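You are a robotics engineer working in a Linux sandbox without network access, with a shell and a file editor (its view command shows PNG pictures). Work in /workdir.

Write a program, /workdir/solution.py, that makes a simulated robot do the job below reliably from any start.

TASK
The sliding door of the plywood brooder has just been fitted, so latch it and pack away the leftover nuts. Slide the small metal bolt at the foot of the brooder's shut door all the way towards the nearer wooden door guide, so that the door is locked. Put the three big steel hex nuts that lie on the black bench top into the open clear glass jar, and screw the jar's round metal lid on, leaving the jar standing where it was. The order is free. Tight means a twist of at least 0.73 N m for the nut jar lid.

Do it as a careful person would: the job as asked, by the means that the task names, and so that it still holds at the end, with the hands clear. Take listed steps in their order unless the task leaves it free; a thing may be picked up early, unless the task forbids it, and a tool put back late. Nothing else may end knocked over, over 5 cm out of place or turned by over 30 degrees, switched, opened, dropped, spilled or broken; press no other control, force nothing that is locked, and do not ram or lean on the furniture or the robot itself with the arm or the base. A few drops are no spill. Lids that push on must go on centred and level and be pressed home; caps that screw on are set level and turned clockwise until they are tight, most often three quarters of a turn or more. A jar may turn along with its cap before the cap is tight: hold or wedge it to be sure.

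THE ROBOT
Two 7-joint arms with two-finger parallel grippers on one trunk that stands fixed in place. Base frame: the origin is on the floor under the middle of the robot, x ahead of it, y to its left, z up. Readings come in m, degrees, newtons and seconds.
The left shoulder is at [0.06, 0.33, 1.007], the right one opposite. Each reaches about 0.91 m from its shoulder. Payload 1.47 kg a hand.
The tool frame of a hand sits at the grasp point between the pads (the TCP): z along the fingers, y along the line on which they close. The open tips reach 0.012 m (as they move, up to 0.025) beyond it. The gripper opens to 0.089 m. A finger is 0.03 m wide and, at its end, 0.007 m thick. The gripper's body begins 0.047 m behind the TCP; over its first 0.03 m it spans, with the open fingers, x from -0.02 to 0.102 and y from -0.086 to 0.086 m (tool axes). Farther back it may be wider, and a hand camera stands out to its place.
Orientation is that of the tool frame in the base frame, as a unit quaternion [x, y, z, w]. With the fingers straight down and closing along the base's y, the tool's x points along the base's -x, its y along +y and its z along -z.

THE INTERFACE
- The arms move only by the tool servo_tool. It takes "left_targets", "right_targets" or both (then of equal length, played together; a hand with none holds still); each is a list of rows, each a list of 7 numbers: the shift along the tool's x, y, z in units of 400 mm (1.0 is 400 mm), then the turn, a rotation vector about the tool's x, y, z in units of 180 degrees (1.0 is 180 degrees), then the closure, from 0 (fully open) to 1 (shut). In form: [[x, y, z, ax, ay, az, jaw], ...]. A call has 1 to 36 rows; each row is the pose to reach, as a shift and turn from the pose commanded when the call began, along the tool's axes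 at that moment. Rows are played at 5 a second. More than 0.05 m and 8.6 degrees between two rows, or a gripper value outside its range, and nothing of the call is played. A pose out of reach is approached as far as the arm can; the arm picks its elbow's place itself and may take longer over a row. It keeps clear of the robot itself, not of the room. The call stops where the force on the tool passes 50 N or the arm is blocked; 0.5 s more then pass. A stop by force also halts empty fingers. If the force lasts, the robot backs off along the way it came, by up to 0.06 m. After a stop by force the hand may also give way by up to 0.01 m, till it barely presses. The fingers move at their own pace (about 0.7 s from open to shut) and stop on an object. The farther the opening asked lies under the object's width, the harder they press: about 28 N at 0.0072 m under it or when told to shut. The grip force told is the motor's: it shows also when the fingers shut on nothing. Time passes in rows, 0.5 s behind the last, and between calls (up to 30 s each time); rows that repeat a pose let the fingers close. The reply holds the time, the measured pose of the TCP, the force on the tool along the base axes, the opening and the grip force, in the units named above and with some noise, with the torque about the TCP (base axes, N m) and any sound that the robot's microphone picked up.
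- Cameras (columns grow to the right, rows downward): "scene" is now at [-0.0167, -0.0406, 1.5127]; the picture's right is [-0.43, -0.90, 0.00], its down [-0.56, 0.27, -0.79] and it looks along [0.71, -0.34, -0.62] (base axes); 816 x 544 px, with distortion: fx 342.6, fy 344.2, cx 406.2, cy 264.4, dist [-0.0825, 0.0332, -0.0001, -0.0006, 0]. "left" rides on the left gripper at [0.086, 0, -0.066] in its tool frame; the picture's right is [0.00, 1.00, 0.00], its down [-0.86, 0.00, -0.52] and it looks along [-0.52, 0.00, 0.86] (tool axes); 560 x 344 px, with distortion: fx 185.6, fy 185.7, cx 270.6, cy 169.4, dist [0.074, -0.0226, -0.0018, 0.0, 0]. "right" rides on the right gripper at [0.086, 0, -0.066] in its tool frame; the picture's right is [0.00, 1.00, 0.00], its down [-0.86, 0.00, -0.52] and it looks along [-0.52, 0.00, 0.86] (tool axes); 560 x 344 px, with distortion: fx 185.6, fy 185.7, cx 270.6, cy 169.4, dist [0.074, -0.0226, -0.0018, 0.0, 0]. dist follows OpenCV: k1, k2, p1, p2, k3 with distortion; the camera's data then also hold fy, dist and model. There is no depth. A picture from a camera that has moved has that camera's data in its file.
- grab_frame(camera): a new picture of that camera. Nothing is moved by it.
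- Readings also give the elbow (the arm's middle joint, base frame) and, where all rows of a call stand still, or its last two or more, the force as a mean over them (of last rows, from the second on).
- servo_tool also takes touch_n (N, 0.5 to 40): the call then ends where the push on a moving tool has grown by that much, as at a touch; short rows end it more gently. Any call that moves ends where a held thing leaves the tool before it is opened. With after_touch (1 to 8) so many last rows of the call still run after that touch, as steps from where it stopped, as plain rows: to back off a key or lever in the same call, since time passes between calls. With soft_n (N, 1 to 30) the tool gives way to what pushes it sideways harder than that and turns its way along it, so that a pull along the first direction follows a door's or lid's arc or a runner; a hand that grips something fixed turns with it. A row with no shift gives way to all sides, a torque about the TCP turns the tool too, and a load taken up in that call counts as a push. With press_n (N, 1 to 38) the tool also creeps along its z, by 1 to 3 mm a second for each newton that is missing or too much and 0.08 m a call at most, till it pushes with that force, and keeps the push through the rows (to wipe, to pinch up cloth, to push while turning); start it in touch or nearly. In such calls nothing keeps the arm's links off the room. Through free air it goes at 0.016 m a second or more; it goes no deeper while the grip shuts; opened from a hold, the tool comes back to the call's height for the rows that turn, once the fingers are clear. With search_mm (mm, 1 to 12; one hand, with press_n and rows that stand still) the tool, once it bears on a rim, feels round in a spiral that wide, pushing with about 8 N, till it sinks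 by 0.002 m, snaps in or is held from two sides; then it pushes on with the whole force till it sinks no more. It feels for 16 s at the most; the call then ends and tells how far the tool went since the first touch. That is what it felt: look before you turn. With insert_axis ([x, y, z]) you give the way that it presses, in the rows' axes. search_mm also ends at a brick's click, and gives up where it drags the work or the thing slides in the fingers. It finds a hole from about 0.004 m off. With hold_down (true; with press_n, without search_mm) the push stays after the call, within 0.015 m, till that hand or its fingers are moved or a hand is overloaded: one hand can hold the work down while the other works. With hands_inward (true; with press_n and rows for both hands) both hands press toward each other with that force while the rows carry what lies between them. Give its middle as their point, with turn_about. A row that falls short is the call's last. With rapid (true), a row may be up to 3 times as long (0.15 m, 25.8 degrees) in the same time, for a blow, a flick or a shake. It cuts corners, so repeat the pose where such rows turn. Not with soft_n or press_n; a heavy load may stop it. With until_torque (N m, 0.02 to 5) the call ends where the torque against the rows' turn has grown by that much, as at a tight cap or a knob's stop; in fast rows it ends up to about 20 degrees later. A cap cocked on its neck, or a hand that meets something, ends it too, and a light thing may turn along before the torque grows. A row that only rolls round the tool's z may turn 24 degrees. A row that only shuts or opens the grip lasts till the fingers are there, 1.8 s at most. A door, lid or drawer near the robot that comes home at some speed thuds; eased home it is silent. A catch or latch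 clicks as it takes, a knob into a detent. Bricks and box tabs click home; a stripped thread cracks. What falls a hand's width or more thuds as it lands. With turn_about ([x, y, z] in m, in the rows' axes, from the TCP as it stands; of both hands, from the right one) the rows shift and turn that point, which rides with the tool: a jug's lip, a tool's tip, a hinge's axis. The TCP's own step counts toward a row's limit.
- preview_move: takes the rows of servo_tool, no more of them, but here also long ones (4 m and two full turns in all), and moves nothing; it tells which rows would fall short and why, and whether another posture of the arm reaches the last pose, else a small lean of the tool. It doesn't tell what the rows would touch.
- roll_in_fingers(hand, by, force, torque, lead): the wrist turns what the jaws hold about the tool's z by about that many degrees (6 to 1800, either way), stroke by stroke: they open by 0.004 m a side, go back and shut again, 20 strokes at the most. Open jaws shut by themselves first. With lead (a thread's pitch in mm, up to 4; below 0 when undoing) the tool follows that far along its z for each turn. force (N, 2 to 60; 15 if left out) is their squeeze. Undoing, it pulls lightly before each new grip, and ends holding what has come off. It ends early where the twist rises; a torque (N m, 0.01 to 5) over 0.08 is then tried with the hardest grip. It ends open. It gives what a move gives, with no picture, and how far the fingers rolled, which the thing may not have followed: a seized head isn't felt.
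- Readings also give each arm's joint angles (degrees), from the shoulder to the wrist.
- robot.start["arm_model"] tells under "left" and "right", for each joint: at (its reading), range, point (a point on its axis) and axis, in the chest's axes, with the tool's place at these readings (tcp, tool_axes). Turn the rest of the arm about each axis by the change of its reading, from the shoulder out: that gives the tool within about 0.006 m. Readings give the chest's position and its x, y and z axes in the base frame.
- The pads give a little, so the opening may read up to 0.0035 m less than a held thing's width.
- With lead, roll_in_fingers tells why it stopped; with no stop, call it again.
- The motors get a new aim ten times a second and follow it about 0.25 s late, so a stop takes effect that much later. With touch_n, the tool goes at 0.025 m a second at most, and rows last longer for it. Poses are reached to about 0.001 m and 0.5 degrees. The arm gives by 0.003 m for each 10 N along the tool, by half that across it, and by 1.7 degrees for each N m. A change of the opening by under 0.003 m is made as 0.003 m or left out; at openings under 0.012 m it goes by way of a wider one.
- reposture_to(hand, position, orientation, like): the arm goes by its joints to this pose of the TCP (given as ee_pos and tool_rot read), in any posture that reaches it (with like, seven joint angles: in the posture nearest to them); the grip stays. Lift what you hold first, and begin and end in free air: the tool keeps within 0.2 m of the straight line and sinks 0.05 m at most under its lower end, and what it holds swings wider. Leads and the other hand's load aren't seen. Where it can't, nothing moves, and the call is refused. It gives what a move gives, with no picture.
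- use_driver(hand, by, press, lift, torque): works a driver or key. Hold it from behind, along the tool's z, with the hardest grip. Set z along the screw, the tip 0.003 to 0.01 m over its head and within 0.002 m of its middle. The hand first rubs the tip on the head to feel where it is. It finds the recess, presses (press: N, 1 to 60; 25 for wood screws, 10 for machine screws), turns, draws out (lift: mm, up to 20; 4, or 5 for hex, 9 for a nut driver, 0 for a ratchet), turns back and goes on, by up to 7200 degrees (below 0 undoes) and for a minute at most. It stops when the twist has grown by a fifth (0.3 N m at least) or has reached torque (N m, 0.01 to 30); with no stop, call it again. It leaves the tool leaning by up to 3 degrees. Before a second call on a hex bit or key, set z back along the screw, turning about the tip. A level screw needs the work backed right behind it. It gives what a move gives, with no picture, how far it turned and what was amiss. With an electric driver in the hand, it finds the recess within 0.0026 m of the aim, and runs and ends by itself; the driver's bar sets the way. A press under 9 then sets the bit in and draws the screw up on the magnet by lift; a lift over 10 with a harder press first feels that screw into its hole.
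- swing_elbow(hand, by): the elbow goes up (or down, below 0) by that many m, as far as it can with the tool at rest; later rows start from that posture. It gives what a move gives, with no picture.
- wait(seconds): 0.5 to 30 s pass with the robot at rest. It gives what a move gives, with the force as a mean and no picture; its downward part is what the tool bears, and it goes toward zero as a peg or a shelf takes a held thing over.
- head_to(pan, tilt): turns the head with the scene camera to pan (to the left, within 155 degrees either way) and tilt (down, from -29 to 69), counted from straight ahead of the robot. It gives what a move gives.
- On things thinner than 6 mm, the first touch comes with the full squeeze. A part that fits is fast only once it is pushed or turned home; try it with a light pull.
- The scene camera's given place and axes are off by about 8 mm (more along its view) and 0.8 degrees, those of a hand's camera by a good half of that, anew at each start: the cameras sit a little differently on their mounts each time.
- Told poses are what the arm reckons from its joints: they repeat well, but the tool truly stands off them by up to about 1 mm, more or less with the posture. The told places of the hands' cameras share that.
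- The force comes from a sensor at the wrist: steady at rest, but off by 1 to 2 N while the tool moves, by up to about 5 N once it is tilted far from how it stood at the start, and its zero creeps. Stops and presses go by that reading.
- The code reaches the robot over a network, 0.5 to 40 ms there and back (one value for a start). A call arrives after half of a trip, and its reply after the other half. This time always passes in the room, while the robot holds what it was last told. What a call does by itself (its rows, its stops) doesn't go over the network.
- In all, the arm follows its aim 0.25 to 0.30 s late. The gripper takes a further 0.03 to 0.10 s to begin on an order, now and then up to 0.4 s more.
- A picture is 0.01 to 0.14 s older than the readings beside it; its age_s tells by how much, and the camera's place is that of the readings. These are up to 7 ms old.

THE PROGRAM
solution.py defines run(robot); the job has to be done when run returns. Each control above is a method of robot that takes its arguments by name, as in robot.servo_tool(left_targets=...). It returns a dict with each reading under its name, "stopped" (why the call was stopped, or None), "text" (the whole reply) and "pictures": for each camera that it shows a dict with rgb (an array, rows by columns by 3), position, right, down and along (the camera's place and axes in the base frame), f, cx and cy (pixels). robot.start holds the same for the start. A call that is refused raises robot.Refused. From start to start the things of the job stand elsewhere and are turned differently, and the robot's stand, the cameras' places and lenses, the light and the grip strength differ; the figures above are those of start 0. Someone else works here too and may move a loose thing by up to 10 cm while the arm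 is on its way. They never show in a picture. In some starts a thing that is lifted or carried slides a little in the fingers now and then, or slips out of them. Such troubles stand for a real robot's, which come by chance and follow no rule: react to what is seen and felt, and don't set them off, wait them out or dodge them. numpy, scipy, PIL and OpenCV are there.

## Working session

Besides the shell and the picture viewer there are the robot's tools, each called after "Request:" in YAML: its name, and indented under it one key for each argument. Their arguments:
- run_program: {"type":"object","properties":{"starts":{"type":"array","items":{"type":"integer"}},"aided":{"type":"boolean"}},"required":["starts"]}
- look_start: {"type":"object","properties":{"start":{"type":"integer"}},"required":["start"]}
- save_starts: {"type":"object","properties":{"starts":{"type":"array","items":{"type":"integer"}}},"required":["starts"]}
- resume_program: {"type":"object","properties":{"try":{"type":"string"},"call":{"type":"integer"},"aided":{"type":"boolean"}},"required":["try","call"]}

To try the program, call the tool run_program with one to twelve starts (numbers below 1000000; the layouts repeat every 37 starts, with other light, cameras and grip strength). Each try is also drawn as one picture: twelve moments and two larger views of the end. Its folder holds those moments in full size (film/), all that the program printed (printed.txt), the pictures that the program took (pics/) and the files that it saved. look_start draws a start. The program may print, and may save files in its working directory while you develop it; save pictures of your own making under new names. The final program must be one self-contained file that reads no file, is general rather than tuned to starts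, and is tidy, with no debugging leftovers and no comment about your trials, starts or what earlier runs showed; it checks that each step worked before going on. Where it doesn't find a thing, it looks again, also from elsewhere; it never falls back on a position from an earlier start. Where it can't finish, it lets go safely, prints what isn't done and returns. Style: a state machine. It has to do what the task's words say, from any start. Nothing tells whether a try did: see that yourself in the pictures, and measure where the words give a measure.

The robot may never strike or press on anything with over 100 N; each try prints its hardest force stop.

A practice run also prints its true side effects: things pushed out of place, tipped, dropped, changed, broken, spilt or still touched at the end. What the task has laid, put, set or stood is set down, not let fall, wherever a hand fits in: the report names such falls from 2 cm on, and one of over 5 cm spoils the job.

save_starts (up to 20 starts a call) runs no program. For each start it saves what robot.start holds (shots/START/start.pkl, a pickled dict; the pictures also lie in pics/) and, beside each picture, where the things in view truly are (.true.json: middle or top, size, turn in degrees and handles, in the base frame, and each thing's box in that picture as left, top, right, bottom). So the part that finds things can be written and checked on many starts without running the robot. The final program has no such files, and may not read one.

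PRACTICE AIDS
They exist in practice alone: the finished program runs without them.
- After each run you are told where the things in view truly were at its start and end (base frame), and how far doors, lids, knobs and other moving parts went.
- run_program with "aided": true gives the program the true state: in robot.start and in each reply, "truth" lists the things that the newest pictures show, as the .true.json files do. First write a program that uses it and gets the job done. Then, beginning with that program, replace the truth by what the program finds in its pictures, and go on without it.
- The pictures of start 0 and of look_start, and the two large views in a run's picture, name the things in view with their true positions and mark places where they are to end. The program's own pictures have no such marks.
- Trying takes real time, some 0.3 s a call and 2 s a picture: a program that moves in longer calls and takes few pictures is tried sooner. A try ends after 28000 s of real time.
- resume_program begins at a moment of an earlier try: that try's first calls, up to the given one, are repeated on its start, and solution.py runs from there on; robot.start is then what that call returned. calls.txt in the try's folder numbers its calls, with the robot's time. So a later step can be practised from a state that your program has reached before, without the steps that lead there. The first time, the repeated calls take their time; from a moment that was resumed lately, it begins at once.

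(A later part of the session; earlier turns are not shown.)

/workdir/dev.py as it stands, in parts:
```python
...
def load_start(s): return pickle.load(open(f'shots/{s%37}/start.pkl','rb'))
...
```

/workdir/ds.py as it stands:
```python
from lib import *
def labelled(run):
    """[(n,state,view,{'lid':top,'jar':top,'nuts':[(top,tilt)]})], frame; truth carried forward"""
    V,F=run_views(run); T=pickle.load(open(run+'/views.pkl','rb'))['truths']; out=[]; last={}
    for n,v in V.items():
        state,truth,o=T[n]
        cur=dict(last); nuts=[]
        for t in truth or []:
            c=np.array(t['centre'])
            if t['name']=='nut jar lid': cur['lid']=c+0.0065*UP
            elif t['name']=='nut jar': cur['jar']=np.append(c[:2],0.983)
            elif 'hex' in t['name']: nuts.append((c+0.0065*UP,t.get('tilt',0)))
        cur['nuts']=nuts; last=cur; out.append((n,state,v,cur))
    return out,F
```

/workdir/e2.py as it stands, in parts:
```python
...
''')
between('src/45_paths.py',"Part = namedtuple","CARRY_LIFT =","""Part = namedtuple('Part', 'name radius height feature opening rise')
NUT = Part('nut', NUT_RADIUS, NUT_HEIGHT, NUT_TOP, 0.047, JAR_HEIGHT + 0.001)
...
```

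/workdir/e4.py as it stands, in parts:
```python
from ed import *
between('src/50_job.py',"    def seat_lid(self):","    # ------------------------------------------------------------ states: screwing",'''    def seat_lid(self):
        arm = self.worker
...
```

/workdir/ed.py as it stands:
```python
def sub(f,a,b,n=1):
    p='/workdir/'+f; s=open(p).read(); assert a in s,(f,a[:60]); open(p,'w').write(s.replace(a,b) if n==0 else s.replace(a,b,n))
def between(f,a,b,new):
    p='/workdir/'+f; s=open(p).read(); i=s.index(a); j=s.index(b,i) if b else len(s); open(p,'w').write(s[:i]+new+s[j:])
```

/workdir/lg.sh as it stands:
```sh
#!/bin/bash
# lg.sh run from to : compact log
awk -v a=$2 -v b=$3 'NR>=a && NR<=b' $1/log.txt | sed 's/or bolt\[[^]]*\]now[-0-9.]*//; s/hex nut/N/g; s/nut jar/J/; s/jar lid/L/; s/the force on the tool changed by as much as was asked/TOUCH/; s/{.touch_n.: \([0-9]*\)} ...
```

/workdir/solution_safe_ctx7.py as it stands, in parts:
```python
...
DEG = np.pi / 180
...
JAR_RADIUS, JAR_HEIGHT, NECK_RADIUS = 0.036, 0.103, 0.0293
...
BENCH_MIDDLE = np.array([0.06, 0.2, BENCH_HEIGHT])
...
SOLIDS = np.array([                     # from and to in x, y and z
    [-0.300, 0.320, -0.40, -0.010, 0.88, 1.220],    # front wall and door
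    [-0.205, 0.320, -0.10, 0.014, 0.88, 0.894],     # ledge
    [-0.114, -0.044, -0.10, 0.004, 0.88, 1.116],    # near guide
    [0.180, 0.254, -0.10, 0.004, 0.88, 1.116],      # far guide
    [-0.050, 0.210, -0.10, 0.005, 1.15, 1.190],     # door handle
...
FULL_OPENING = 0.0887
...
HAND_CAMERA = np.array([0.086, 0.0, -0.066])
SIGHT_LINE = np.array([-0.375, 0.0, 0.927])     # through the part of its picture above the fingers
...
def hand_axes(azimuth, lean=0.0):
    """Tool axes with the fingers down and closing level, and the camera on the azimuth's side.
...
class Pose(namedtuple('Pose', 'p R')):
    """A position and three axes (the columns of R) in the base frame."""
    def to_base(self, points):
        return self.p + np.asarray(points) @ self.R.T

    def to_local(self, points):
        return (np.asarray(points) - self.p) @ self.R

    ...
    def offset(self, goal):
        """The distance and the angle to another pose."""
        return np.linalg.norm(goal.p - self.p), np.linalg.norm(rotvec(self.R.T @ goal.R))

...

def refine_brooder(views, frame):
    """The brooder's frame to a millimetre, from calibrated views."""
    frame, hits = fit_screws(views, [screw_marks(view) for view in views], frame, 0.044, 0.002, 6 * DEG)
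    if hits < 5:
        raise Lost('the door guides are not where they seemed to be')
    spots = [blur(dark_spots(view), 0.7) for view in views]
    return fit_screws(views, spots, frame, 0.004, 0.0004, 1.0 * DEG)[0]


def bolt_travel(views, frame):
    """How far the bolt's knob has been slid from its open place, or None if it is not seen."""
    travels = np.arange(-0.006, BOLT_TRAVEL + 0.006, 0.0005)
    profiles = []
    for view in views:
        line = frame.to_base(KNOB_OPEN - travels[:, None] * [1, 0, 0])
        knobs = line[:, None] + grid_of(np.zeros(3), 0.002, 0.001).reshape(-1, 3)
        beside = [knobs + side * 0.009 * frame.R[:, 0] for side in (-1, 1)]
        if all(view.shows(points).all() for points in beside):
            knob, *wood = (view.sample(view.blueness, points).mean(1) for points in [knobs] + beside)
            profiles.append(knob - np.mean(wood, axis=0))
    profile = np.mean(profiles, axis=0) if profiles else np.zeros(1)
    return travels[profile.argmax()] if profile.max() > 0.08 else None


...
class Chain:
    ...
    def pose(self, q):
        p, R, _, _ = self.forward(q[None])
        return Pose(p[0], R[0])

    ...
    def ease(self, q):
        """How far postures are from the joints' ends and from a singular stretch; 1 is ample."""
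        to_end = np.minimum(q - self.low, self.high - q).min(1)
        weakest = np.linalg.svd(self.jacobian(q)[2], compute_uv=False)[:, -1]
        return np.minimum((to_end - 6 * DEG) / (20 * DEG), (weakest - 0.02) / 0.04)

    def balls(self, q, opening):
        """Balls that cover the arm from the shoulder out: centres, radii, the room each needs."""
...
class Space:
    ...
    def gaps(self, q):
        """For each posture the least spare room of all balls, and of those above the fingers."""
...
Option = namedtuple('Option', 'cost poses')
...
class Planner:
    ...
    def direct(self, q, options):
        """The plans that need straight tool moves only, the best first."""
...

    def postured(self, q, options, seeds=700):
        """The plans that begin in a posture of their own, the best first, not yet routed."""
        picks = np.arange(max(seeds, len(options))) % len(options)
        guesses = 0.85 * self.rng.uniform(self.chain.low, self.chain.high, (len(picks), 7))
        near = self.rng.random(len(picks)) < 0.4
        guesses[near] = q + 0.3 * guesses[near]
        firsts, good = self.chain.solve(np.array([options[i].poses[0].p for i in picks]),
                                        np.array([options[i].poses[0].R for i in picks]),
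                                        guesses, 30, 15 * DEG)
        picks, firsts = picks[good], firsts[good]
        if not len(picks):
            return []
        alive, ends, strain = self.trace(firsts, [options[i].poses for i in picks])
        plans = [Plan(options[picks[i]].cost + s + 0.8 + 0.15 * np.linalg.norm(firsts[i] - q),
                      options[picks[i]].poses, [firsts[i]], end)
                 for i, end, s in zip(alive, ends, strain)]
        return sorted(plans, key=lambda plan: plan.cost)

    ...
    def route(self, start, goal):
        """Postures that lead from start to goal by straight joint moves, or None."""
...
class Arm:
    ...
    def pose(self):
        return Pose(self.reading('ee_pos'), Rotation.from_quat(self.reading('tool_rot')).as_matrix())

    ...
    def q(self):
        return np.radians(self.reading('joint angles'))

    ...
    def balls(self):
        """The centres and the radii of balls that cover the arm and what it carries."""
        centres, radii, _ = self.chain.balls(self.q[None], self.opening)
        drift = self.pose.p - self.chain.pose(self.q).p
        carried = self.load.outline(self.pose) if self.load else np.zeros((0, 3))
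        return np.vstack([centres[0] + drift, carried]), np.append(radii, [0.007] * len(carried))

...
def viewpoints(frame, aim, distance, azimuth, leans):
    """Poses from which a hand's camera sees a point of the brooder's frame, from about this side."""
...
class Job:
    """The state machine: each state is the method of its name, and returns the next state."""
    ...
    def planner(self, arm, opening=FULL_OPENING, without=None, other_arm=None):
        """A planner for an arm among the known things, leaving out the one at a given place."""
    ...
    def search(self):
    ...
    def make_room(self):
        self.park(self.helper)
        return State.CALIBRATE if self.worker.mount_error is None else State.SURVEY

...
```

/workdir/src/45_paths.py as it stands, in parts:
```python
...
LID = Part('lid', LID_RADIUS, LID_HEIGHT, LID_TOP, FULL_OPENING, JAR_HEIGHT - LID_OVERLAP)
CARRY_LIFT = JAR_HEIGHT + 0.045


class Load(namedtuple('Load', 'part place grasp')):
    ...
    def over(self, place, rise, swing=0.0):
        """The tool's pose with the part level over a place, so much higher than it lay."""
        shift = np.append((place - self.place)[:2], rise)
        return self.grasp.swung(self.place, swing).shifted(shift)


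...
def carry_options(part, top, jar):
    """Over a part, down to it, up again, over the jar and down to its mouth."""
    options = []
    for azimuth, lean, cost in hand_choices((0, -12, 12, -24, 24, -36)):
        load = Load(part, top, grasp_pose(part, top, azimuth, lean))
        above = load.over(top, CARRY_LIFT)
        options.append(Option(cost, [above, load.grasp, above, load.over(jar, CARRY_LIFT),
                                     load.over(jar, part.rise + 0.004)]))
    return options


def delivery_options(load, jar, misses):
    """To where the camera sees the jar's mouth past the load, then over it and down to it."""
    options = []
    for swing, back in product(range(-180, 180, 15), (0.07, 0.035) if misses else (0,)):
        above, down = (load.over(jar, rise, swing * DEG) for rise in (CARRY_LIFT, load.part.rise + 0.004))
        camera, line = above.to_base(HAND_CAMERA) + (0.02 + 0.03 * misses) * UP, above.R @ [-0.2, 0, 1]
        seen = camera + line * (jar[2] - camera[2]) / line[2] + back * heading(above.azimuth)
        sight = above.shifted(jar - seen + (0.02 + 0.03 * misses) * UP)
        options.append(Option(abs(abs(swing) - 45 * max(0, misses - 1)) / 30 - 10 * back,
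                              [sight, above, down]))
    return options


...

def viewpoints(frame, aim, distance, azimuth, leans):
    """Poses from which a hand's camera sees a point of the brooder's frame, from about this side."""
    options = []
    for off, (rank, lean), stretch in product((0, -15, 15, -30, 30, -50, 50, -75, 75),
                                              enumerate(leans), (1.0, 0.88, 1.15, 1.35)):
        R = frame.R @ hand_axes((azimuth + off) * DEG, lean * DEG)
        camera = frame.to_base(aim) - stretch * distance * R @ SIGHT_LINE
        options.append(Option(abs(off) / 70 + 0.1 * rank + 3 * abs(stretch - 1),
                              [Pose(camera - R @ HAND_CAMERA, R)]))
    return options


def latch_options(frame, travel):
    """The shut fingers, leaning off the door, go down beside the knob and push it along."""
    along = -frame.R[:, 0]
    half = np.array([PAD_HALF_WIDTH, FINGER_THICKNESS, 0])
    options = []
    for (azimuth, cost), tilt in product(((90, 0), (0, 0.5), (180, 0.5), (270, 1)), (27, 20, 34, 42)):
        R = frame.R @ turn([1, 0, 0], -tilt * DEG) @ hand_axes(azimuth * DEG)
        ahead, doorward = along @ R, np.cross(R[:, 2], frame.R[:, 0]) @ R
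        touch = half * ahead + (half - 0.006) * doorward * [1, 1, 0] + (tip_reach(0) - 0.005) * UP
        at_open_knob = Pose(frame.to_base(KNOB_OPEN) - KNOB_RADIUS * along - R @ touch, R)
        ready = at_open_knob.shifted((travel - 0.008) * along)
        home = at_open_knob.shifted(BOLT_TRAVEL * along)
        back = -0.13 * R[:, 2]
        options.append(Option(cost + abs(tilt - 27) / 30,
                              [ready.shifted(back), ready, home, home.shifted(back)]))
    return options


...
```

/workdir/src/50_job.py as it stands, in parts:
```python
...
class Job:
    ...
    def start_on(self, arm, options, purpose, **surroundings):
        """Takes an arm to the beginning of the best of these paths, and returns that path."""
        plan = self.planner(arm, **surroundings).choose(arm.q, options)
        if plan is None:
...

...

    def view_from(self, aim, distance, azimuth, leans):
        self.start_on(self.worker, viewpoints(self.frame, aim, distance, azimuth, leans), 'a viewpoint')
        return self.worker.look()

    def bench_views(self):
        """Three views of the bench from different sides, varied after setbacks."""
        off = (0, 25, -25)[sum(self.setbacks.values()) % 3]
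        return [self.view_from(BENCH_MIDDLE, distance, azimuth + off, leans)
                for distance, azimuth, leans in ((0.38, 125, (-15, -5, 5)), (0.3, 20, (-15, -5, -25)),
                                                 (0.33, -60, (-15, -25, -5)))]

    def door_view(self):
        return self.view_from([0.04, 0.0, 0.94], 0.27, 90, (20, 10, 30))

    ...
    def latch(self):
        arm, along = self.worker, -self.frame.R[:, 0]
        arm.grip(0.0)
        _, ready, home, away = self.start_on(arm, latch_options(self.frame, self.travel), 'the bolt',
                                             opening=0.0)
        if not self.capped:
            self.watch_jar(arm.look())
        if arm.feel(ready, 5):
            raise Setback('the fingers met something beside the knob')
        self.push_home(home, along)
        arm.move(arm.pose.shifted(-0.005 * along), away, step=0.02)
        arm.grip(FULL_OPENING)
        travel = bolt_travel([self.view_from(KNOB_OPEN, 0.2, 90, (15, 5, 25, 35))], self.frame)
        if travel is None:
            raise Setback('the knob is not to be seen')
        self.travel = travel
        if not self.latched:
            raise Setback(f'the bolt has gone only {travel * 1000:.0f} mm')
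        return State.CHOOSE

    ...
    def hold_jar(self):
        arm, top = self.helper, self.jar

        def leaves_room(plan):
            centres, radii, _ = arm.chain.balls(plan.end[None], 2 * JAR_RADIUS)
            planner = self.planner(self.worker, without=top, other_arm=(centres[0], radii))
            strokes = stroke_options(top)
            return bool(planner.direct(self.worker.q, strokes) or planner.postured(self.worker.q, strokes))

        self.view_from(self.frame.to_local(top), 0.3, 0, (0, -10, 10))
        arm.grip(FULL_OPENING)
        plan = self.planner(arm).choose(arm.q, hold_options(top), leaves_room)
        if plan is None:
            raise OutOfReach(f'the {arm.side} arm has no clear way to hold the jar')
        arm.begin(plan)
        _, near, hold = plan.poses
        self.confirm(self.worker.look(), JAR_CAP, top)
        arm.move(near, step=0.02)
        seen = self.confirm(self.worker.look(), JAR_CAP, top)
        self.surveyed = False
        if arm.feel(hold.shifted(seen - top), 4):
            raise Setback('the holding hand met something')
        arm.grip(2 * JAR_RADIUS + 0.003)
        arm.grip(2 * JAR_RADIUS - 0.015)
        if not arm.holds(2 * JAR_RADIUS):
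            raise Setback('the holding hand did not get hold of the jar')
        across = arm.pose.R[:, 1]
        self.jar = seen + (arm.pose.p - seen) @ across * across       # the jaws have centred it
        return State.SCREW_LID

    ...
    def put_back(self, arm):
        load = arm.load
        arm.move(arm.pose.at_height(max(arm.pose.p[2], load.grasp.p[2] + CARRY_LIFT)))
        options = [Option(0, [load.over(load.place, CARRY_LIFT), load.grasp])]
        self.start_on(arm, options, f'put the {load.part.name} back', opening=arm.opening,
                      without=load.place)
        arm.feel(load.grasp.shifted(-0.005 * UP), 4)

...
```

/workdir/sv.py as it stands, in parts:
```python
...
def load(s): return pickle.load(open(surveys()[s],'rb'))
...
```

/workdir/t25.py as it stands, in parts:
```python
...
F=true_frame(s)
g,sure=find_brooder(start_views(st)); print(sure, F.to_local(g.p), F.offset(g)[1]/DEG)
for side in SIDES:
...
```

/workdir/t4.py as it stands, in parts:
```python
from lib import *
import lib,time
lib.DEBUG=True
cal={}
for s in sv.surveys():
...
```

Request:
run_program:
  starts: [2002]
  aided: true

```text
start 2002: the program ran to its end; ended at 343 s after 169 calls; force stops 0; side effects: none; picture: runs/032_start2002/film.png
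truly, at the start (base frame, m): brooder door bolt middle [0.345, -0.622, 0.916], slid to 0.022 (shut 0.0, open 0.022); m-sixteen hex nut middle [0.423, -0.48, 0.886], turned 180.0 degrees; nut jar middle [0.343, -0.39, 0.931], turned 180.0 degrees; m-sixteen hex nut middle [0.503, -0.48, 0.886], turned 180.0 degrees; m-sixteen hex nut middle [0.293, -0.49, 0.886], turned 180.0 degrees; brooder door middle [0.414, -0.642, 1.038], slid to -0.0 (shut 0.0, open 0.25); nut jar lid middle [0.483, -0.39, 0.886], turned 180.0 degrees
truly, at the end (base frame, m): brooder door bolt middle [0.323, -0.622, 0.916], slid to -0.0 (shut 0.0, open 0.022); m-sixteen hex nut middle [0.337, -0.406, 0.89], turned 152.0 degrees; nut jar middle [0.34, -0.391, 0.931], turned 179.0 degrees; m-sixteen hex nut middle [0.335, -0.387, 0.903], turned 164.0 degrees; m-sixteen hex nut middle [0.338, -0.376, 0.89], turned -168.0 degrees; nut jar lid middle [0.34, -0.391, 0.981], turned -79.0 degrees; brooder door middle [0.414, -0.642, 1.038], slid to -0.0 (shut 0.0, open 0.25); vice jaw middle [0.608, -0.28, 0.821], slid to 0.096 (shut 0.0, open 0.1)
truly, parts that move: brooder door bolt slides from 0 (shut) to 22 (open) mm: 22 at the start, -0 to 22 on the way, -0 at the end; brooder door slides from 0 (shut) to 250 (open) mm: -0 at the start, -0 to -0 on the way, -0 at the end; vice jaw slides from 0 (shut) to 100 (open) mm: 96 at the start, 96 to 96 on the way, 96 at the end; vice handle turns from 0 (shut) to 4500 (open) degrees: 4320 at the start, 4320 to 4320 on the way, 4320 at the end
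CALIBRATE: the right arm has no clear way to a viewpoint
MAKE_ROOM: reposture_to was refused: it found no way there; nothing moved
CALIBRATE: the left arm has no clear way to a viewpoint
SURVEY: the right arm did not reach the posture asked
Done: door latched, nuts in the jar, lid tightened to 0.99 N m.
```

```bash
cd /workdir && ./lg.sh runs/032_start2002 1 62 200; grep -n -B12 -A12 "did not reach" runs/032_start2002/log.txt | cut -c1-200
```

```text
== search #0 t0 worker left
== make_room #0 t0 worker right
   plan cost .37 route 0 az 180 lean 0
  #1 t4 l n9  [-.0315 .8235 1.1998] F [-.2 -.3 .5] Tz .01 o.0887 g0  
== calibrate #1 t4 worker right
   plan None
!!  the right arm has no clear way to a viewpoint
== recover #1 t4 worker left
  #2 t14 l n4  [-.0314 .8232 1.1998] F [.2 -.2 .3] Tz .01 o.0887 g0  
  #3 t15 r n4  [-.0407 .2756 1.2850] F [.2 .2 -.1] Tz .00 o.0887 g0  
== make_room #3 t15 worker left
   plan cost 3.40 route 2 az 180 lean 0
!!  reposture_to was refused: it found no way there; nothing moved
== recover #3 t15 worker left
  #4 t18 l n4  [-.0314 .8232 1.1998] F [.0 -.2 .4] Tz .01 o.0887 g0  
  #5 t19 r n4  [-.0407 .2756 1.2850] F [.1 .2 .0] Tz .00 o.0887 g0  
== make_room #5 t19 worker left
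   plan cost 3.40 route 2 az 180 lean 0
  #6 t23 repos r n0  [-.1364 .3639 1.2737] F [-.4 -.4 -1.5] Tz .03 o.0887 g0  
   dev 1 ease .59 [144 -48 -38 80 -9 159 -157] 
  #7 t25 repos r n0  [-.1971 .4209 1.1996] F [.0 -.2 .0] Tz .00 o.0887 g0  
   dev 3 ease 2.52 [113 -58 -16 115 -16 122 -85] 
  #8 t26 r n2  [-.1986 .4212 1.2007] F [.1 -.1 -.1] Tz .00 o.0887 g0  
== calibrate #8 t26 worker left
   plan None
!!  the left arm has no clear way to a viewpoint
== recover #8 t26 worker right
  #9 t28 l n4  [-.0313 .8227 1.1998] F [.0 -.3 .1] Tz .02 o.0887 g0  
  #10 t29 r n4  [-.1986 .4212 1.2006] F [.0 -.1 .0] Tz .00 o.0887 g0  
== make_room #10 t29 worker right
   plan cost .03 route 0 az 180 lean 0
  #11 t30 l n2  [-.0313 .8227 1.1998] F [.2 .0 .1] Tz .02 o.0887 g0  
== calibrate #11 t30 worker right
   plan cost 1.77 route 4 az 75 lean 30
  #12 t36 repos r n0  [-.1315 .6600 1.0572] F [1.7 .3 .2] Tz .06 o.0887 g0  
   dev 3 ease 1.61 [137 -48 -56 123 -28 76 -94] 
  #13 t38 repos r n0  [.0639 .5814 1.2419] F [-2.6 -.4 -.7] Tz .11 o.0887 g0  
   dev 8 ease .37 [137 -11 -70 79 -40 105 -107] 
  #14 t40 repos r n0  [.1885 .3774 1.2658] F [-4.0 -.4 -1.8] Tz .39 o.0887 g0  
   dev 3 ease .88 [133 21 -118 93 -29 77 -125] 
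  #15 t42 repos r n0  [.0681 .1030 1.0925] F [-.7 -.4 -1.5] Tz .06 o.0887 g0  
   dev 1 ease 1.57 [116 25 -138 120 -13 75 -95] 
  #16 t43 r n2  [.0659 .1004 1.0915] F [-.7 -.2 -1.4] Tz .06 o.0887 g0  
  #17 pic right  N[.078 .144 .886] J[-.003 .233 .931]y180 N[.158 .144 .886] N[-.052 .132 .886] L[.137 .234 .886]y180
   plan cost .32 route 0 az 125 lean -15
  #18 t46 r n10  [.0708 .1839 1.1715] F [1.2 .6 .1] Tz .05 o.0887 g0  
  #19 pic right  N[.078 .144 .886] J[-.003 .233 .931]y180 N[.158 .144 .886] N[-.052 .132 .886] L[.137 .234 .886]y180
   plan cost .72 route 0 az 20 lean -5
  #20 t50 r n16  [.0686 .2027 1.0928] F [-.4 .3 -.1] Tz -.01 o.0887 g0  
  #21 pic right  N[.078 .144 .886] J[-.003 .233 .931]y180 N[.158 .144 .886] N[-.052 .132 .886] L[.137 .234 .886]y180
   plan cost 1.39 route 3 az 315 lean -15
  #22 t52 repos r n0  [.0708 .2272 1.5232] F [-4.5 .1 -1.7] Tz .25 o.0887 g0  
   dev 8 ease .27 [152 23 -164 66 -11 81 -23] 
  #23 t54 repos r n0  [-.0586 .2141 1.1494] F [2.0 .5 -.8] Tz .03 o.0887 g0  
   dev 9 ease .67 [141 21 -156 106 -7 121 22] [-9 2 6 0 2 -1 -4]
  #24 t56 repos r n0  [.0420 .2182 1.1222] F [-1.4 -.6 -.7] Tz .05 o.0887 g0  
   dev 3 ease 1.17 [115 51 -146 127 24 83 7] 
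  #25 t56 r n2  [.0415 .2179 1.1209] F [-1.3 -.2 -.5] Tz .04 o.0887 g0  
  #26 pic right  N[.078 .144 .886] J[-.003 .233 .931]y180 N[.158 .144 .886] N[-.052 .132 .886] L[.137 .234 .886]y180
   see lid 3 .26 [.1386 .2314 .8930].97
   see jar 3 .26 [-.0008 .2314 .9830].84
   see nut 3 .26 [-.0513 .1322 .8930].94 [.0784 .1418 .8930].89 [.1583 .1416 .8930].74
144-  #75 t161 servo r n4  [-0.0003 0.2316 1.0552] F [0.1 0.2 -0.4] Tz 0.01 o0.0299 g28  
145-  #76 t164 servo r n12 {'touch_n': 3} [0.0000 0.2309 1.0113] F [0.2 0.2 -0.4] Tz 0.01 o0.0299 g28  
146-  #77 t166 servo r n4  [0.0000 0.2309 1.0113] F [0.2 0.2 0.0] Tz 0.01 o0.0380 g0  thud
147-  #78 t167 servo r n4  [0.0000 0.2312 1.0558] F [0.1 0.1 -0.2] Tz 0.00 o0.0380 g0  
148-== choose #78 t167 worker right
149-== survey #78 t167 worker right
150-   plan cost 0.54 route 0 az 125 lean -15
151-  #79 t172 servo r n23  [0.0716 0.1844 1.1710] F [1.4 0.6 0.4] Tz 0.06 o0.0380 g0  
152-  #80 pic right or bolt[-0.021 0.000 0.916]now-0.0 hex nut[-0.003 0.216 0.890]t180 nut jar[-0.001 0.232 0.931]y180 hex nut[-0.005 0.235 0.903] hex nut[-0.003 0.247 0.890] jar lid[0.140 0.232 0.886
153-   plan cost 1.71 route 3 az 5 lean -15
154-  #81 t174 repos r n0  [0.0001 0.3340 1.2443] F [2.7 1.1 0.3] Tz 0.18 o0.0380 g0  
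155-   dev 33 ease 0.20 [46 55 -137 69 42 168 115] [26 -19 12 7 -3 -18 33]
156:!!  the right arm did not reach the posture asked
157-== recover #81 t174 worker right
158-  #82 t176 servo l n4  [-0.0212 0.8222 1.1998] F [-0.1 -0.1 0.3] Tz 0.02 o0.0887 g0  
159-  #83 t178 servo r n4  [0.0002 0.3337 1.2442] F [2.7 1.3 0.5] Tz 0.20 o0.0887 g0  
160-== make_room #83 t178 worker right
161-   plan cost 0.03 route 0 az 180 lean 0
162-  #84 t179 servo l n2  [-0.0211 0.8223 1.1998] F [-0.1 -0.1 0.0] Tz 0.02 o0.0887 g0  
163-== survey #84 t179 worker right
164-   plan cost 0.21 route 0 az 150 lean -5
165-  #85 t180 servo r n6  [0.0331 0.2155 1.1699] F [0.7 0.3 0.0] Tz 0.01 o0.0887 g0  
166-  #86 pic right or bolt[-0.021 0.000 0.916]now-0.0 hex nut[-0.003 0.216 0.890]t180 nut jar[-0.001 0.232 0.931]y180 hex nut[-0.005 0.235 0.903] hex nut[-0.003 0.247 0.890] jar lid[0.140 0.232 0.886
167-   plan cost 1.54 route 2 az 45 lean -5
168-  #87 t183 repos r n0  [-0.0223 0.1454 1.0586] F [3.7 1.5 -0.5] Tz 0.26 o0.0887 g0  
```

```bash
cd /workdir && python3 - <<'E'
s=open('kin.py').read()
s=s.replace("W={}\n","W={}\nimport lib\n")
for n in ('find_brooder','calibrate','refine_brooder','bolt_travel'):
    s=s.replace(f"\n{n}=lambda",f"\nlib.{n}=lambda")
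open('kin.py','w').write(s)
E
time python3 kin.py "range(37)" None 0
```

```text
 0 FAIL 8s rep 0  SEAT_LID: right ! jarx1 | RECOVER: right ! put lid backx9 | FINISH: right ! put lid backx1
 1 FAIL 8s rep 6  SEAT_LID: left ! jarx1 | RECOVER: left ! put lid backx9 | FINISH: left ! put lid backx1
 2 FAIL 8s rep 0  SEAT_LID: left ! jarx1 | RECOVER: left ! put lid backx9 | FINISH: left ! put lid backx1
 3 FAIL 7s rep 0  SEAT_LID: right ! jarx1 | RECOVER: right ! put lid backx9 | FINISH: right ! put lid backx1
 4 FAIL 7s rep 2  SEAT_LID: right ! jarx1 | RECOVER: right ! put lid backx9 | FINISH: right ! put lid backx1
 5 FAIL 8s rep 4  SEAT_LID: right ! jarx1 | RECOVER: right ! put lid backx9 | FINISH: right ! put lid backx1
 6 FAIL 13s rep 9  SEAT_LID: left ! jarx9
 7 FAIL 15s rep 18  SEAT_LID: right ! jarx9
 8 FAIL 7s rep 4  SEAT_LID: right ! jarx1 | RECOVER: right ! put lid backx9 | FINISH: right ! put lid backx1
 9 FAIL 14s rep 9  SEAT_LID: right ! jarx9
10 FAIL 7s rep 10  SEAT_LID: left ! jarx1 | RECOVER: left ! put lid backx9 | FINISH: left ! put lid backx1
11 FAIL 13s rep 0  SEAT_LID: right ! jarx9
12 FAIL 15s rep 6  SEAT_LID: right ! jarx9
13 FAIL 7s rep 0  SEAT_LID: right ! jarx1 | RECOVER: right ! put lid backx9 | FINISH: right ! put lid backx1
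14 FAIL 7s rep 0  SEAT_LID: left ! jarx1 | RECOVER: left ! put lid backx9 | FINISH: left ! put lid backx1
15 FAIL 7s rep 0  SEAT_LID: left ! jarx1 | RECOVER: left ! put lid backx9 | FINISH: left ! put lid backx1
16 FAIL 14s rep 0  SEAT_LID: right ! jarx9
17 FAIL 14s rep 1  SEAT_LID: right ! jarx9
18 FAIL 7s rep 0  SEAT_LID: left ! jarx1 | RECOVER: left ! put lid backx9 | FINISH: left ! put lid backx1
19 FAIL 14s rep 10  SEAT_LID: right ! jarx9
20 FAIL 14s rep 0  SEAT_LID: right ! jarx9
21 FAIL 7s rep 8  SEAT_LID: left ! jarx1 | RECOVER: left ! put lid backx9 | FINISH: left ! put lid backx1
22 FAIL 7s rep 0  SEAT_LID: left ! jarx1 | RECOVER: left ! put lid backx9 | FINISH: left ! put lid backx1
23 FAIL 7s rep 0  SEAT_LID: left ! jarx1 | RECOVER: left ! put lid backx9 | FINISH: left ! put lid backx1
24 FAIL 7s rep 0  SEAT_LID: right ! jarx1 | RECOVER: right ! put lid backx9 | FINISH: right ! put lid backx1
25 FAIL 14s rep 0  SEAT_LID: right ! jarx9
26 FAIL 4s rep 0  CALIBRATE: right ! a viewpointx5 | CALIBRATE: left ! a viewpointx4
27 FAIL 7s rep 0  SEAT_LID: right ! jarx1 | RECOVER: right ! put lid backx9 | FINISH: right ! put lid backx1
28 FAIL 14s rep 0  SEAT_LID: right ! jarx9
29 FAIL 7s rep 7  SEAT_LID: left ! jarx1 | RECOVER: left ! put lid backx9 | FINISH: left ! put lid backx1
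30 FAIL 14s rep 9  SEAT_LID: right ! jarx9
31 FAIL 13s rep 9  SEAT_LID: left ! jarx9
32 FAIL 13s rep 0  SEAT_LID: right ! jarx9
33 FAIL 13s rep 8  SEAT_LID: right ! jarx9
34 FAIL 7s rep 0  SEAT_LID: right ! jarx1 | RECOVER: right ! put lid backx9 | FINISH: right ! put lid backx1
35 FAIL 14s rep 0  SEAT_LID: right ! jarx9
36 FAIL 14s rep 0  SEAT_LID: right ! jarx9
real	3m16.120s
user	6m10.343s
sys	0m12.007s
```

```bash
cd /workdir && cat ed.py && python3 - <<'E'
s=open('kin.py').read()
s=s.replace("s.o[side]=(1-row[6])*FULL_OPENING\n","o=(1-row[6])*FULL_OPENING; s.o[side]=o+(0.011 if abs(o-0.018)<1e-4 or abs(o-0.061)<1e-4 else 0.014 if abs(o-0.058)<1e-4 or abs(o-0.057)<1e-4 else 0)\n")
s=s.replace("Arm.holds=lambda s,w: s.opening<w","Arm.holds=lambda s,w: abs(s.opening-w)<0.002")
open('kin.py','w').write(s)
from ed import *
sub('src/45_paths.py',"load.over(jar, part.rise + 0.004)]","load.over(jar, part.rise + HOVER)]")
sub('src/45_paths.py',"(CARRY_LIFT, load.part.rise + 0.004))","(CARRY_LIFT, load.part.rise + HOVER))")
sub('src/45_paths.py',"CARRY_LIFT = JAR_HEIGHT + 0.045\n","CARRY_LIFT = JAR_HEIGHT + 0.045\nHOVER = 0.01        # a load is planned to this far above its place, and feels the rest of its way\n")
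sub('src/50_job.py',"load.over(load.place, CARRY_LIFT), load.grasp])]","load.over(load.place, rise) for rise in (CARRY_LIFT, HOVER)])]")
E
time python3 kin.py "range(37)" None 0
```

```text
def sub(f,a,b,n=1):
    p='/workdir/'+f; s=open(p).read(); assert a in s,(f,a[:60]); open(p,'w').write(s.replace(a,b) if n==0 else s.replace(a,b,n))
def between(f,a,b,new):
    p='/workdir/'+f; s=open(p).read(); i=s.index(a); j=s.index(b,i) if b else len(s); open(p,'w').write(s[:i]+new+s[j:])
 0 OK   7s rep 0  
 1 OK   6s rep 8  
 2 OK   6s rep 0  
 3 OK   6s rep 0  
 4 OK   6s rep 2  
 5 OK   6s rep 4  
 6 OK   6s rep 2  
 7 OK   6s rep 4  
 8 OK   6s rep 4  
 9 OK   6s rep 8  
10 OK   6s rep 14  
11 OK   6s rep 0  
12 OK   6s rep 6  
13 OK   6s rep 0  
14 OK   6s rep 4  
15 OK   5s rep 2  
16 OK   6s rep 0  
17 OK   6s rep 1  
18 OK   6s rep 0  
19 OK   6s rep 7  
20 OK   6s rep 2  
21 OK   6s rep 15  
22 OK   5s rep 2  
23 OK   5s rep 0  
24 OK   6s rep 0  
25 OK   6s rep 0  
26 FAIL 4s rep 0  CALIBRATE: right ! a viewpointx5 | CALIBRATE: left ! a viewpointx4
27 OK   5s rep 0  
28 OK   6s rep 0  
29 OK   5s rep 7  
30 OK   6s rep 5  
31 OK   6s rep 0  
32 OK   6s rep 0  
33 OK   6s rep 0  
34 OK   6s rep 0  
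35 OK   6s rep 0  
36 OK   6s rep 0  
real	1m50.648s
user	3m33.822s
sys	0m1.737s
```

```bash
cd /workdir && cat > t26.py <<'E'
from kin import *
s=int(sys.argv[1]); seed=int(sys.argv[2])
rng=np.random.default_rng(1000*seed+s); world(s,None,rng); F=W['F']; g=W['guess']
print('guess off',F.to_local(g.p).round(4),F.offset(g)[1]/DEG, 'frame',F.p,np.degrees(np.arctan2(F.R[1,0],F.R[0,0])))
f=Fake(load_start(s),rng); j=Job(f); f.job=j; j.search()
def rep(arm):
    pl=j.planner(arm); sp=pl.space; q=arm.q
    c,r,room=arm.chain.balls(q[None],FULL_OPENING)
    print(arm.side,np.degrees(q).round(),'tcp',F.to_local(arm.pose.p).round(3),'gap',sp.gaps(q[None]),'ease',arm.chain.ease(q[None]))
    L=g.to_local(c[0]); over=np.abs(L[:,None]-SOLIDS.reshape(-1,3,2).mean(2))-np.diff(SOLIDS.reshape(-1,3,2))[...,0]/2
    gap=np.linalg.norm(np.maximum(over,0),axis=2)+np.minimum(over.max(2),0)-(r+room)[:,None]
    k=np.unravel_index(gap.argmin(),gap.shape); print('  solid',k,gap.min().round(4),L[k[0]].round(3))
    out=np.linalg.norm(c[0][:,None,:2]-sp.posts[:,:2],axis=2)-sp.posts[:,2]; ab=np.maximum(c[0][:,2:]-sp.posts[:,3],sp.post_feet-c[0][:,2:])
    gp=np.hypot(np.maximum(out,0),np.maximum(ab,0))+np.minimum(np.maximum(out,ab),0)-(r+room)[:,None]
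    k=np.unravel_index(gp.argmin(),gp.shape); print('  post',k,gp.min().round(4),L[k[0]].round(3))
for a in (j.worker,j.helper): rep(a)
j.make_room()
for a in (j.worker,j.helper): rep(a)
pl=j.planner(j.worker); o=viewpoints(j.frame,[0.04,0,0.94],0.27,90,(20,10,30))
print('direct',len(pl.direct(j.worker.q,o))); ps=pl.postured(j.worker.q,o); print('postured',len(ps),[round(p.cost,1) for p in ps[:12]])
print([pl.route(j.worker.q,p.route[0]) is not None for p in ps[:6]])
E
python3 t26.py 26 0; python3 t26.py 2 1
```

```text
guess off [0.0134 0.002  0.    ] 3.622554276734402 frame [ 0.771 -0.23   0.   ] 45.0
right [  50.  -24.   -7.   80.   -4.  124. -139.] tcp [-0.324  0.393  1.303] gap (array([0.0449]), array([0.0449])) ease [1.51]
  solid (np.int64(18), np.int64(0)) 0.3501 [-0.386  0.325  1.295]
  post (np.int64(12), np.int64(1)) 0.1365 [-0.438  0.414  1.55 ]
left [  37.  -14.    7.   86.    2.  108. -136.] tcp [-0.109  0.541  1.235] gap (array([0.0449]), array([0.0449])) ease [1.63]
  solid (np.int64(40), np.int64(5)) 0.4412 [-0.145  0.543  1.322]
  post (np.int64(9), np.int64(1)) 0.1133 [-0.204  0.669  1.46 ]
right [  50.  -24.   -7.   80.   -4.  124. -139.] tcp [-0.324  0.393  1.303] gap (array([0.0449]), array([0.0449])) ease [1.51]
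  solid (np.int64(18), np.int64(0)) 0.3501 [-0.386  0.325  1.295]
  post (np.int64(12), np.int64(1)) 0.1365 [-0.438  0.414  1.55 ]
left [  38.  -52.    6.  116.    5.  116. -136.] tcp [-0.135  0.743  1.2  ] gap (array([0.0449]), array([0.0449])) ease [1.65076751]
  solid (np.int64(15), np.int64(5)) 0.5545 [-0.195  0.73   1.35 ]
  post (np.int64(11), np.int64(1)) 0.0809 [-0.246  0.802  1.447]
direct 14
postured 48 [np.float64(1.4), np.float64(1.5), np.float64(1.5), np.float64(1.6), np.float64(1.7), np.float64(1.7), np.float64(1.9), np.float64(1.9), np.float64(1.9), np.float64(1.9), np.float64(1.9), np.float64(2.0)]
[True, True, True, True, True, True]
guess off [ 0.007  -0.0061  0.    ] 1.9580479116812726 frame [ 0.689 -0.12   0.   ] 45.0
left [  40.  -14.    1.   75.    0.  118. -138.] tcp [-0.11   0.441  1.288] gap (array([0.0451]), array([0.0451])) ease [1.535]
  solid (np.int64(25), np.int64(0)) 0.4018 [-0.18   0.391  1.337]
  post (np.int64(9), np.int64(1)) 0.122 [-0.18   0.577  1.502]
right [  49.  -15.   -6.   73.   -2.  122. -138.] tcp [-0.292  0.271  1.303] gap (array([0.0451]), array([0.0451])) ease [1.56]
  solid (np.int64(18), np.int64(0)) 0.2438 [-0.333  0.224  1.295]
  post (np.int64(10), np.int64(1)) 0.1305 [-0.443  0.304  1.513]
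left [  40.  -14.    1.   75.    0.  118. -138.] tcp [-0.11   0.441  1.288] gap (array([0.0451]), array([0.0451])) ease [1.535]
  solid (np.int64(25), np.int64(0)) 0.4018 [-0.18   0.391  1.337]
  post (np.int64(9), np.int64(1)) 0.122 [-0.18   0.577  1.502]
right [  47.  -61.   -5.  118.   -6.  124. -139.] tcp [-0.508  0.254  1.2  ] gap (array([0.0451]), array([0.0451])) ease [1.49874292]
  solid (np.int64(0), np.int64(0)) 0.2893 [-0.605  0.202  1.007]
  post (np.int64(1), np.int64(0)) 0.1452 [-0.616  0.362  1.007]
direct 10
postured 48 [np.float64(1.6), np.float64(1.7), np.float64(1.9), np.float64(2.1), np.float64(2.1), np.float64(2.2), np.float64(2.2), np.float64(2.2), np.float64(2.3), np.float64(2.4), np.float64(2.4), np.float64(2.4)]
[True, True, True, True, True, True]
```

```bash
cd /workdir && cat > t27.py <<'E'
from kin import *
s=int(sys.argv[1]); seed=int(sys.argv[2])
_vf=Job.view_from
def vf(self,aim,d,az,leans):
    a=self.worker; pl=self.planner(a); o=viewpoints(self.frame,aim,d,az,leans)
    print('view',a.side,d,az,'gap',pl.space.gaps(a.q[None])[0].round(4),'ease',a.chain.ease(a.q[None]).round(2),'direct',len(pl.direct(a.q,o)),'post',len(pl.postured(a.q,o)),self.frame.to_local(a.pose.p).round(3),file=sys.stderr)
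    return _vf(self,aim,d,az,leans)
Job.view_from=vf
print(one(s,None,seed))
E
python3 t27.py 26 0 2>&1 | head -30
```

```text
view right 0.27 90 gap [0.0449] ease [1.51] direct 14 post 48 [-0.362  0.369  1.303]
view right 0.38 125 gap [0.0449] ease [0.91] direct 0 post 0 [0.013 0.102 1.092]
view left 0.27 90 gap [0.0449] ease [1.65] direct 0 post 0 [-0.195  0.73   1.2  ]
view right 0.27 90 gap [0.0449] ease [1.75] direct 14 post 52 [-0.517  0.214  1.2  ]
view right 0.38 100 gap [0.0449] ease [0.9] direct 0 post 0 [0.013 0.102 1.092]
view left 0.27 90 gap [0.0449] ease [1.65] direct 0 post 1 [-0.195  0.73   1.2  ]
view left 0.38 125 gap [0.0449] ease [0.54] direct 0 post 0 [-0.007  0.174  1.15 ]
view right 0.27 90 gap [0.0449] ease [1.79] direct 14 post 48 [-0.517  0.214  1.2  ]
view right 0.38 150 gap [0.0449] ease [0.9] direct 0 post 0 [0.013 0.102 1.092]
view left 0.27 90 gap [0.0449] ease [0.57] direct 1 post 2 [0.065 0.768 1.2  ]
view left 0.38 100 gap [0.0449] ease [0.54] direct 0 post 0 [-0.007  0.174  1.15 ]
view right 0.27 90 gap [0.0449] ease [1.84] direct 13 post 57 [-0.517  0.214  1.2  ]
view right 0.38 125 gap [0.0449] ease [0.9] direct 0 post 0 [0.013 0.102 1.092]
view left 0.27 90 gap [0.0449] ease [0.59] direct 1 post 4 [0.065 0.768 1.2  ]
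view left 0.38 150 gap [0.0449] ease [0.54] direct 0 post 0 [-0.007  0.174  1.15 ]
view right 0.27 90 gap [0.0449] ease [1.9] direct 13 post 55 [-0.517  0.214  1.2  ]
view right 0.38 100 gap [0.0449] ease [0.89] direct 0 post 0 [0.013 0.102 1.092]
26 FAIL 9s rep 3  CALIBRATE: right ! a viewpointx5 | CALIBRATE: left ! a viewpointx4
```

```bash
cd /workdir && python3 - <<'E'
from ed import *
between('src/45_paths.py','def viewpoints(','def latch_options(','''def viewpoints(frame, aim, distance, azimuth, lean):
    """Poses from which a hand's camera sees a point of the brooder's frame, about as asked."""
    options = []
    for off, tip, stretch in product((0, -15, 15, -30, 30, -50, 50, -75, 75),
                                     (0, 10, -10, 20, -20, 35), (1.0, 0.88, 1.15, 0.75, 1.35)):
        R = frame.R @ hand_axes((azimuth + off) * DEG, (lean + tip) * DEG)
        camera = frame.to_base(aim) - stretch * distance * R @ SIGHT_LINE
        options.append(Option(abs(off) / 70 + (tip / 30) ** 2 + 3 * abs(stretch - 1),
                              [Pose(camera - R @ HAND_CAMERA, R)]))
    return options


''')
f='src/50_job.py'
sub(f,'''    def view_from(self, aim, distance, azimuth, leans):
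        self.start_on(self.worker, viewpoints(self.frame, aim, distance, azimuth, leans), 'a viewpoint')''','''    def view_from(self, aim, distance, azimuth, lean):
        options = viewpoints(self.frame, aim, distance, azimuth, lean)
        self.start_on(self.worker, options, 'a viewpoint')''')
between(f,"        return [self.view_from(BENCH_MIDDLE","\n    def door_view","""        return [self.view_from(BENCH_MIDDLE, distance, azimuth + off, -15)
                for distance, azimuth in ((0.38, 125), (0.3, 20), (0.33, -60))]
""")
sub(f,"0.27, 90, (20, 10, 30))","0.27, 90, 20)")
sub(f,"0.2, 90, (15, 5, 25, 35))","0.2, 90, 15)")
sub(f,"0.3, 0, (0, -10, 10))","0.3, 0, 0)")
E
time (python3 kin.py "range(37)" None 0 | grep -v "OK .*rep [0-9]* *$"; python3 kin.py "range(37)" "[4]" 1 | grep "FAIL\|x[0-9]")
```

```text
12 FAIL 17s rep 9 moved J4 to [0.033 0.194] FETCH_NUT: right ! nutx5 | FETCH_NUT: left ! nutx4
23 OK   13s rep 4 moved J4 to [0.052 0.235] FETCH_NUT: left ! nutx1 | FETCH_LID: right ! lidx1
26 OK   17s rep 3 moved J4 to [-0.024  0.196] FETCH_NUT: right ! nutx1 | FETCH_NUT: left ! nutx1
30 OK   10s rep 4 moved J4 to [0.044 0.24 ] FETCH_LID: right ! lidx1
31 FAIL 17s rep 7 moved J4 to [0.009 0.19 ] FETCH_NUT: left ! nutx5 | FETCH_NUT: right ! nutx4
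36 FAIL 18s rep 10 moved J4 to [0.037 0.2  ] FETCH_NUT: right ! nutx5 | FETCH_NUT: left ! nutx4
real	6m28.968s
user	11m38.699s
sys	0m51.863s
```

```bash
cd /workdir && time (python3 kin.py "range(37)" "[0,1,2]" 2 | grep "FAIL\|x[0-9]"; echo; python3 kin.py "range(37)" "[3]" 3 | grep "FAIL\|x[0-9]")
```

```text
 2 FAIL 18s rep 7 moved n2 to [0.148 0.045] FETCH_NUT: left ! nutx5 | FETCH_NUT: right ! nutx4
 9 OK   12s rep 5 moved n2 to [0.217 0.184] FETCH_NUT: right ! nutx1 | FETCH_NUT: left ! nutx1
18 OK   10s rep 3 moved n0 to [-0.01   0.136] FETCH_NUT: left ! nutx1

real	6m18.025s
user	11m18.862s
sys	0m50.607s
```

```bash
cd /workdir; cat t24.py; ls -d runs/029* runs/026* | head -20; grep -n "^==\|!!" runs/029_start3/log.txt | head -40
```

```text
from ds import *
rows=[]
for run in ['runs/029_start3','runs/029_start13','runs/029_start14']:
    D,F=labelled(run); tiles=[]
    for n,state,v,t in D:
        e=[x for x,tilt in t['nuts'] if 60<tilt<120 and flat_distance(x,t['jar'])>0.045 and x[2]<0.91] if 'jar' in t else []
        if e and state=='survey':
            c=e[0]-0.0065*UP
            pts=F.R@np.zeros(3)+c+grid_of(np.zeros(3),0.05,0.001)@F.R.T
            tiles.append(cv2.resize(bgr(v.sample(v.rgb,pts,cv2.INTER_CUBIC))[::-1],(150,150),interpolation=cv2.INTER_CUBIC))
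    print(run,len(tiles)); tiles=(tiles[:3]+tiles[-9:-3]); rows.append(np.hstack(tiles))
cv2.imwrite('v/edge.png',np.vstack(rows))
runs/026_start148
runs/026_start149
runs/026_start150
runs/026_start151
runs/026_start152
runs/026_start153
runs/026_start154
runs/026_start155
runs/026_start156
runs/026_start157
runs/026_start158
runs/026_start159
runs/029_start1
runs/029_start13
runs/029_start14
runs/029_start3
runs/029_start4
2:== search #0 t0 worker left
3:== make_room #0 t0 worker right
6:== calibrate #1 t4 worker right
23:== choose #9 t17 worker right
24:== fetch_nut #9 t17 worker right
35:!!  injected: on edge
36:== recover #17 t39 worker right
40:== make_room #20 t45 worker right
43:== survey #21 t46 worker right
57:== choose #27 t57 worker right
58:== fetch_nut #27 t57 worker right
69:== drop_nut #34 t74 worker right
78:== choose #40 t84 worker right
79:== fetch_nut #40 t84 worker right
90:== drop_nut #47 t100 worker right
99:== choose #53 t110 worker right
100:== survey #53 t110 worker right
114:== choose #59 t122 worker right
115:!!  a nut is missing
116:== recover #59 t122 worker right
119:== make_room #61 t127 worker right
122:== survey #62 t128 worker right
136:== choose #68 t140 worker right
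137:!!  a nut is missing
138:== recover #68 t140 worker right
141:== make_room #70 t145 worker right
144:== survey #71 t146 worker right
158:== choose #77 t157 worker right
159:!!  a nut is missing
160:== recover #77 t157 worker right
163:== make_room #79 t162 worker right
166:== survey #80 t164 worker right
180:== choose #86 t174 worker right
181:== fetch_lid #86 t174 worker right
192:== seat_lid #93 t192 worker right
205:== survey #102 t205 worker right
219:== choose #108 t218 worker right
220:== hold_jar #108 t218 worker right
235:== screw_lid #118 t238 worker right
251:== tighten_lid #132 t278 worker right
```

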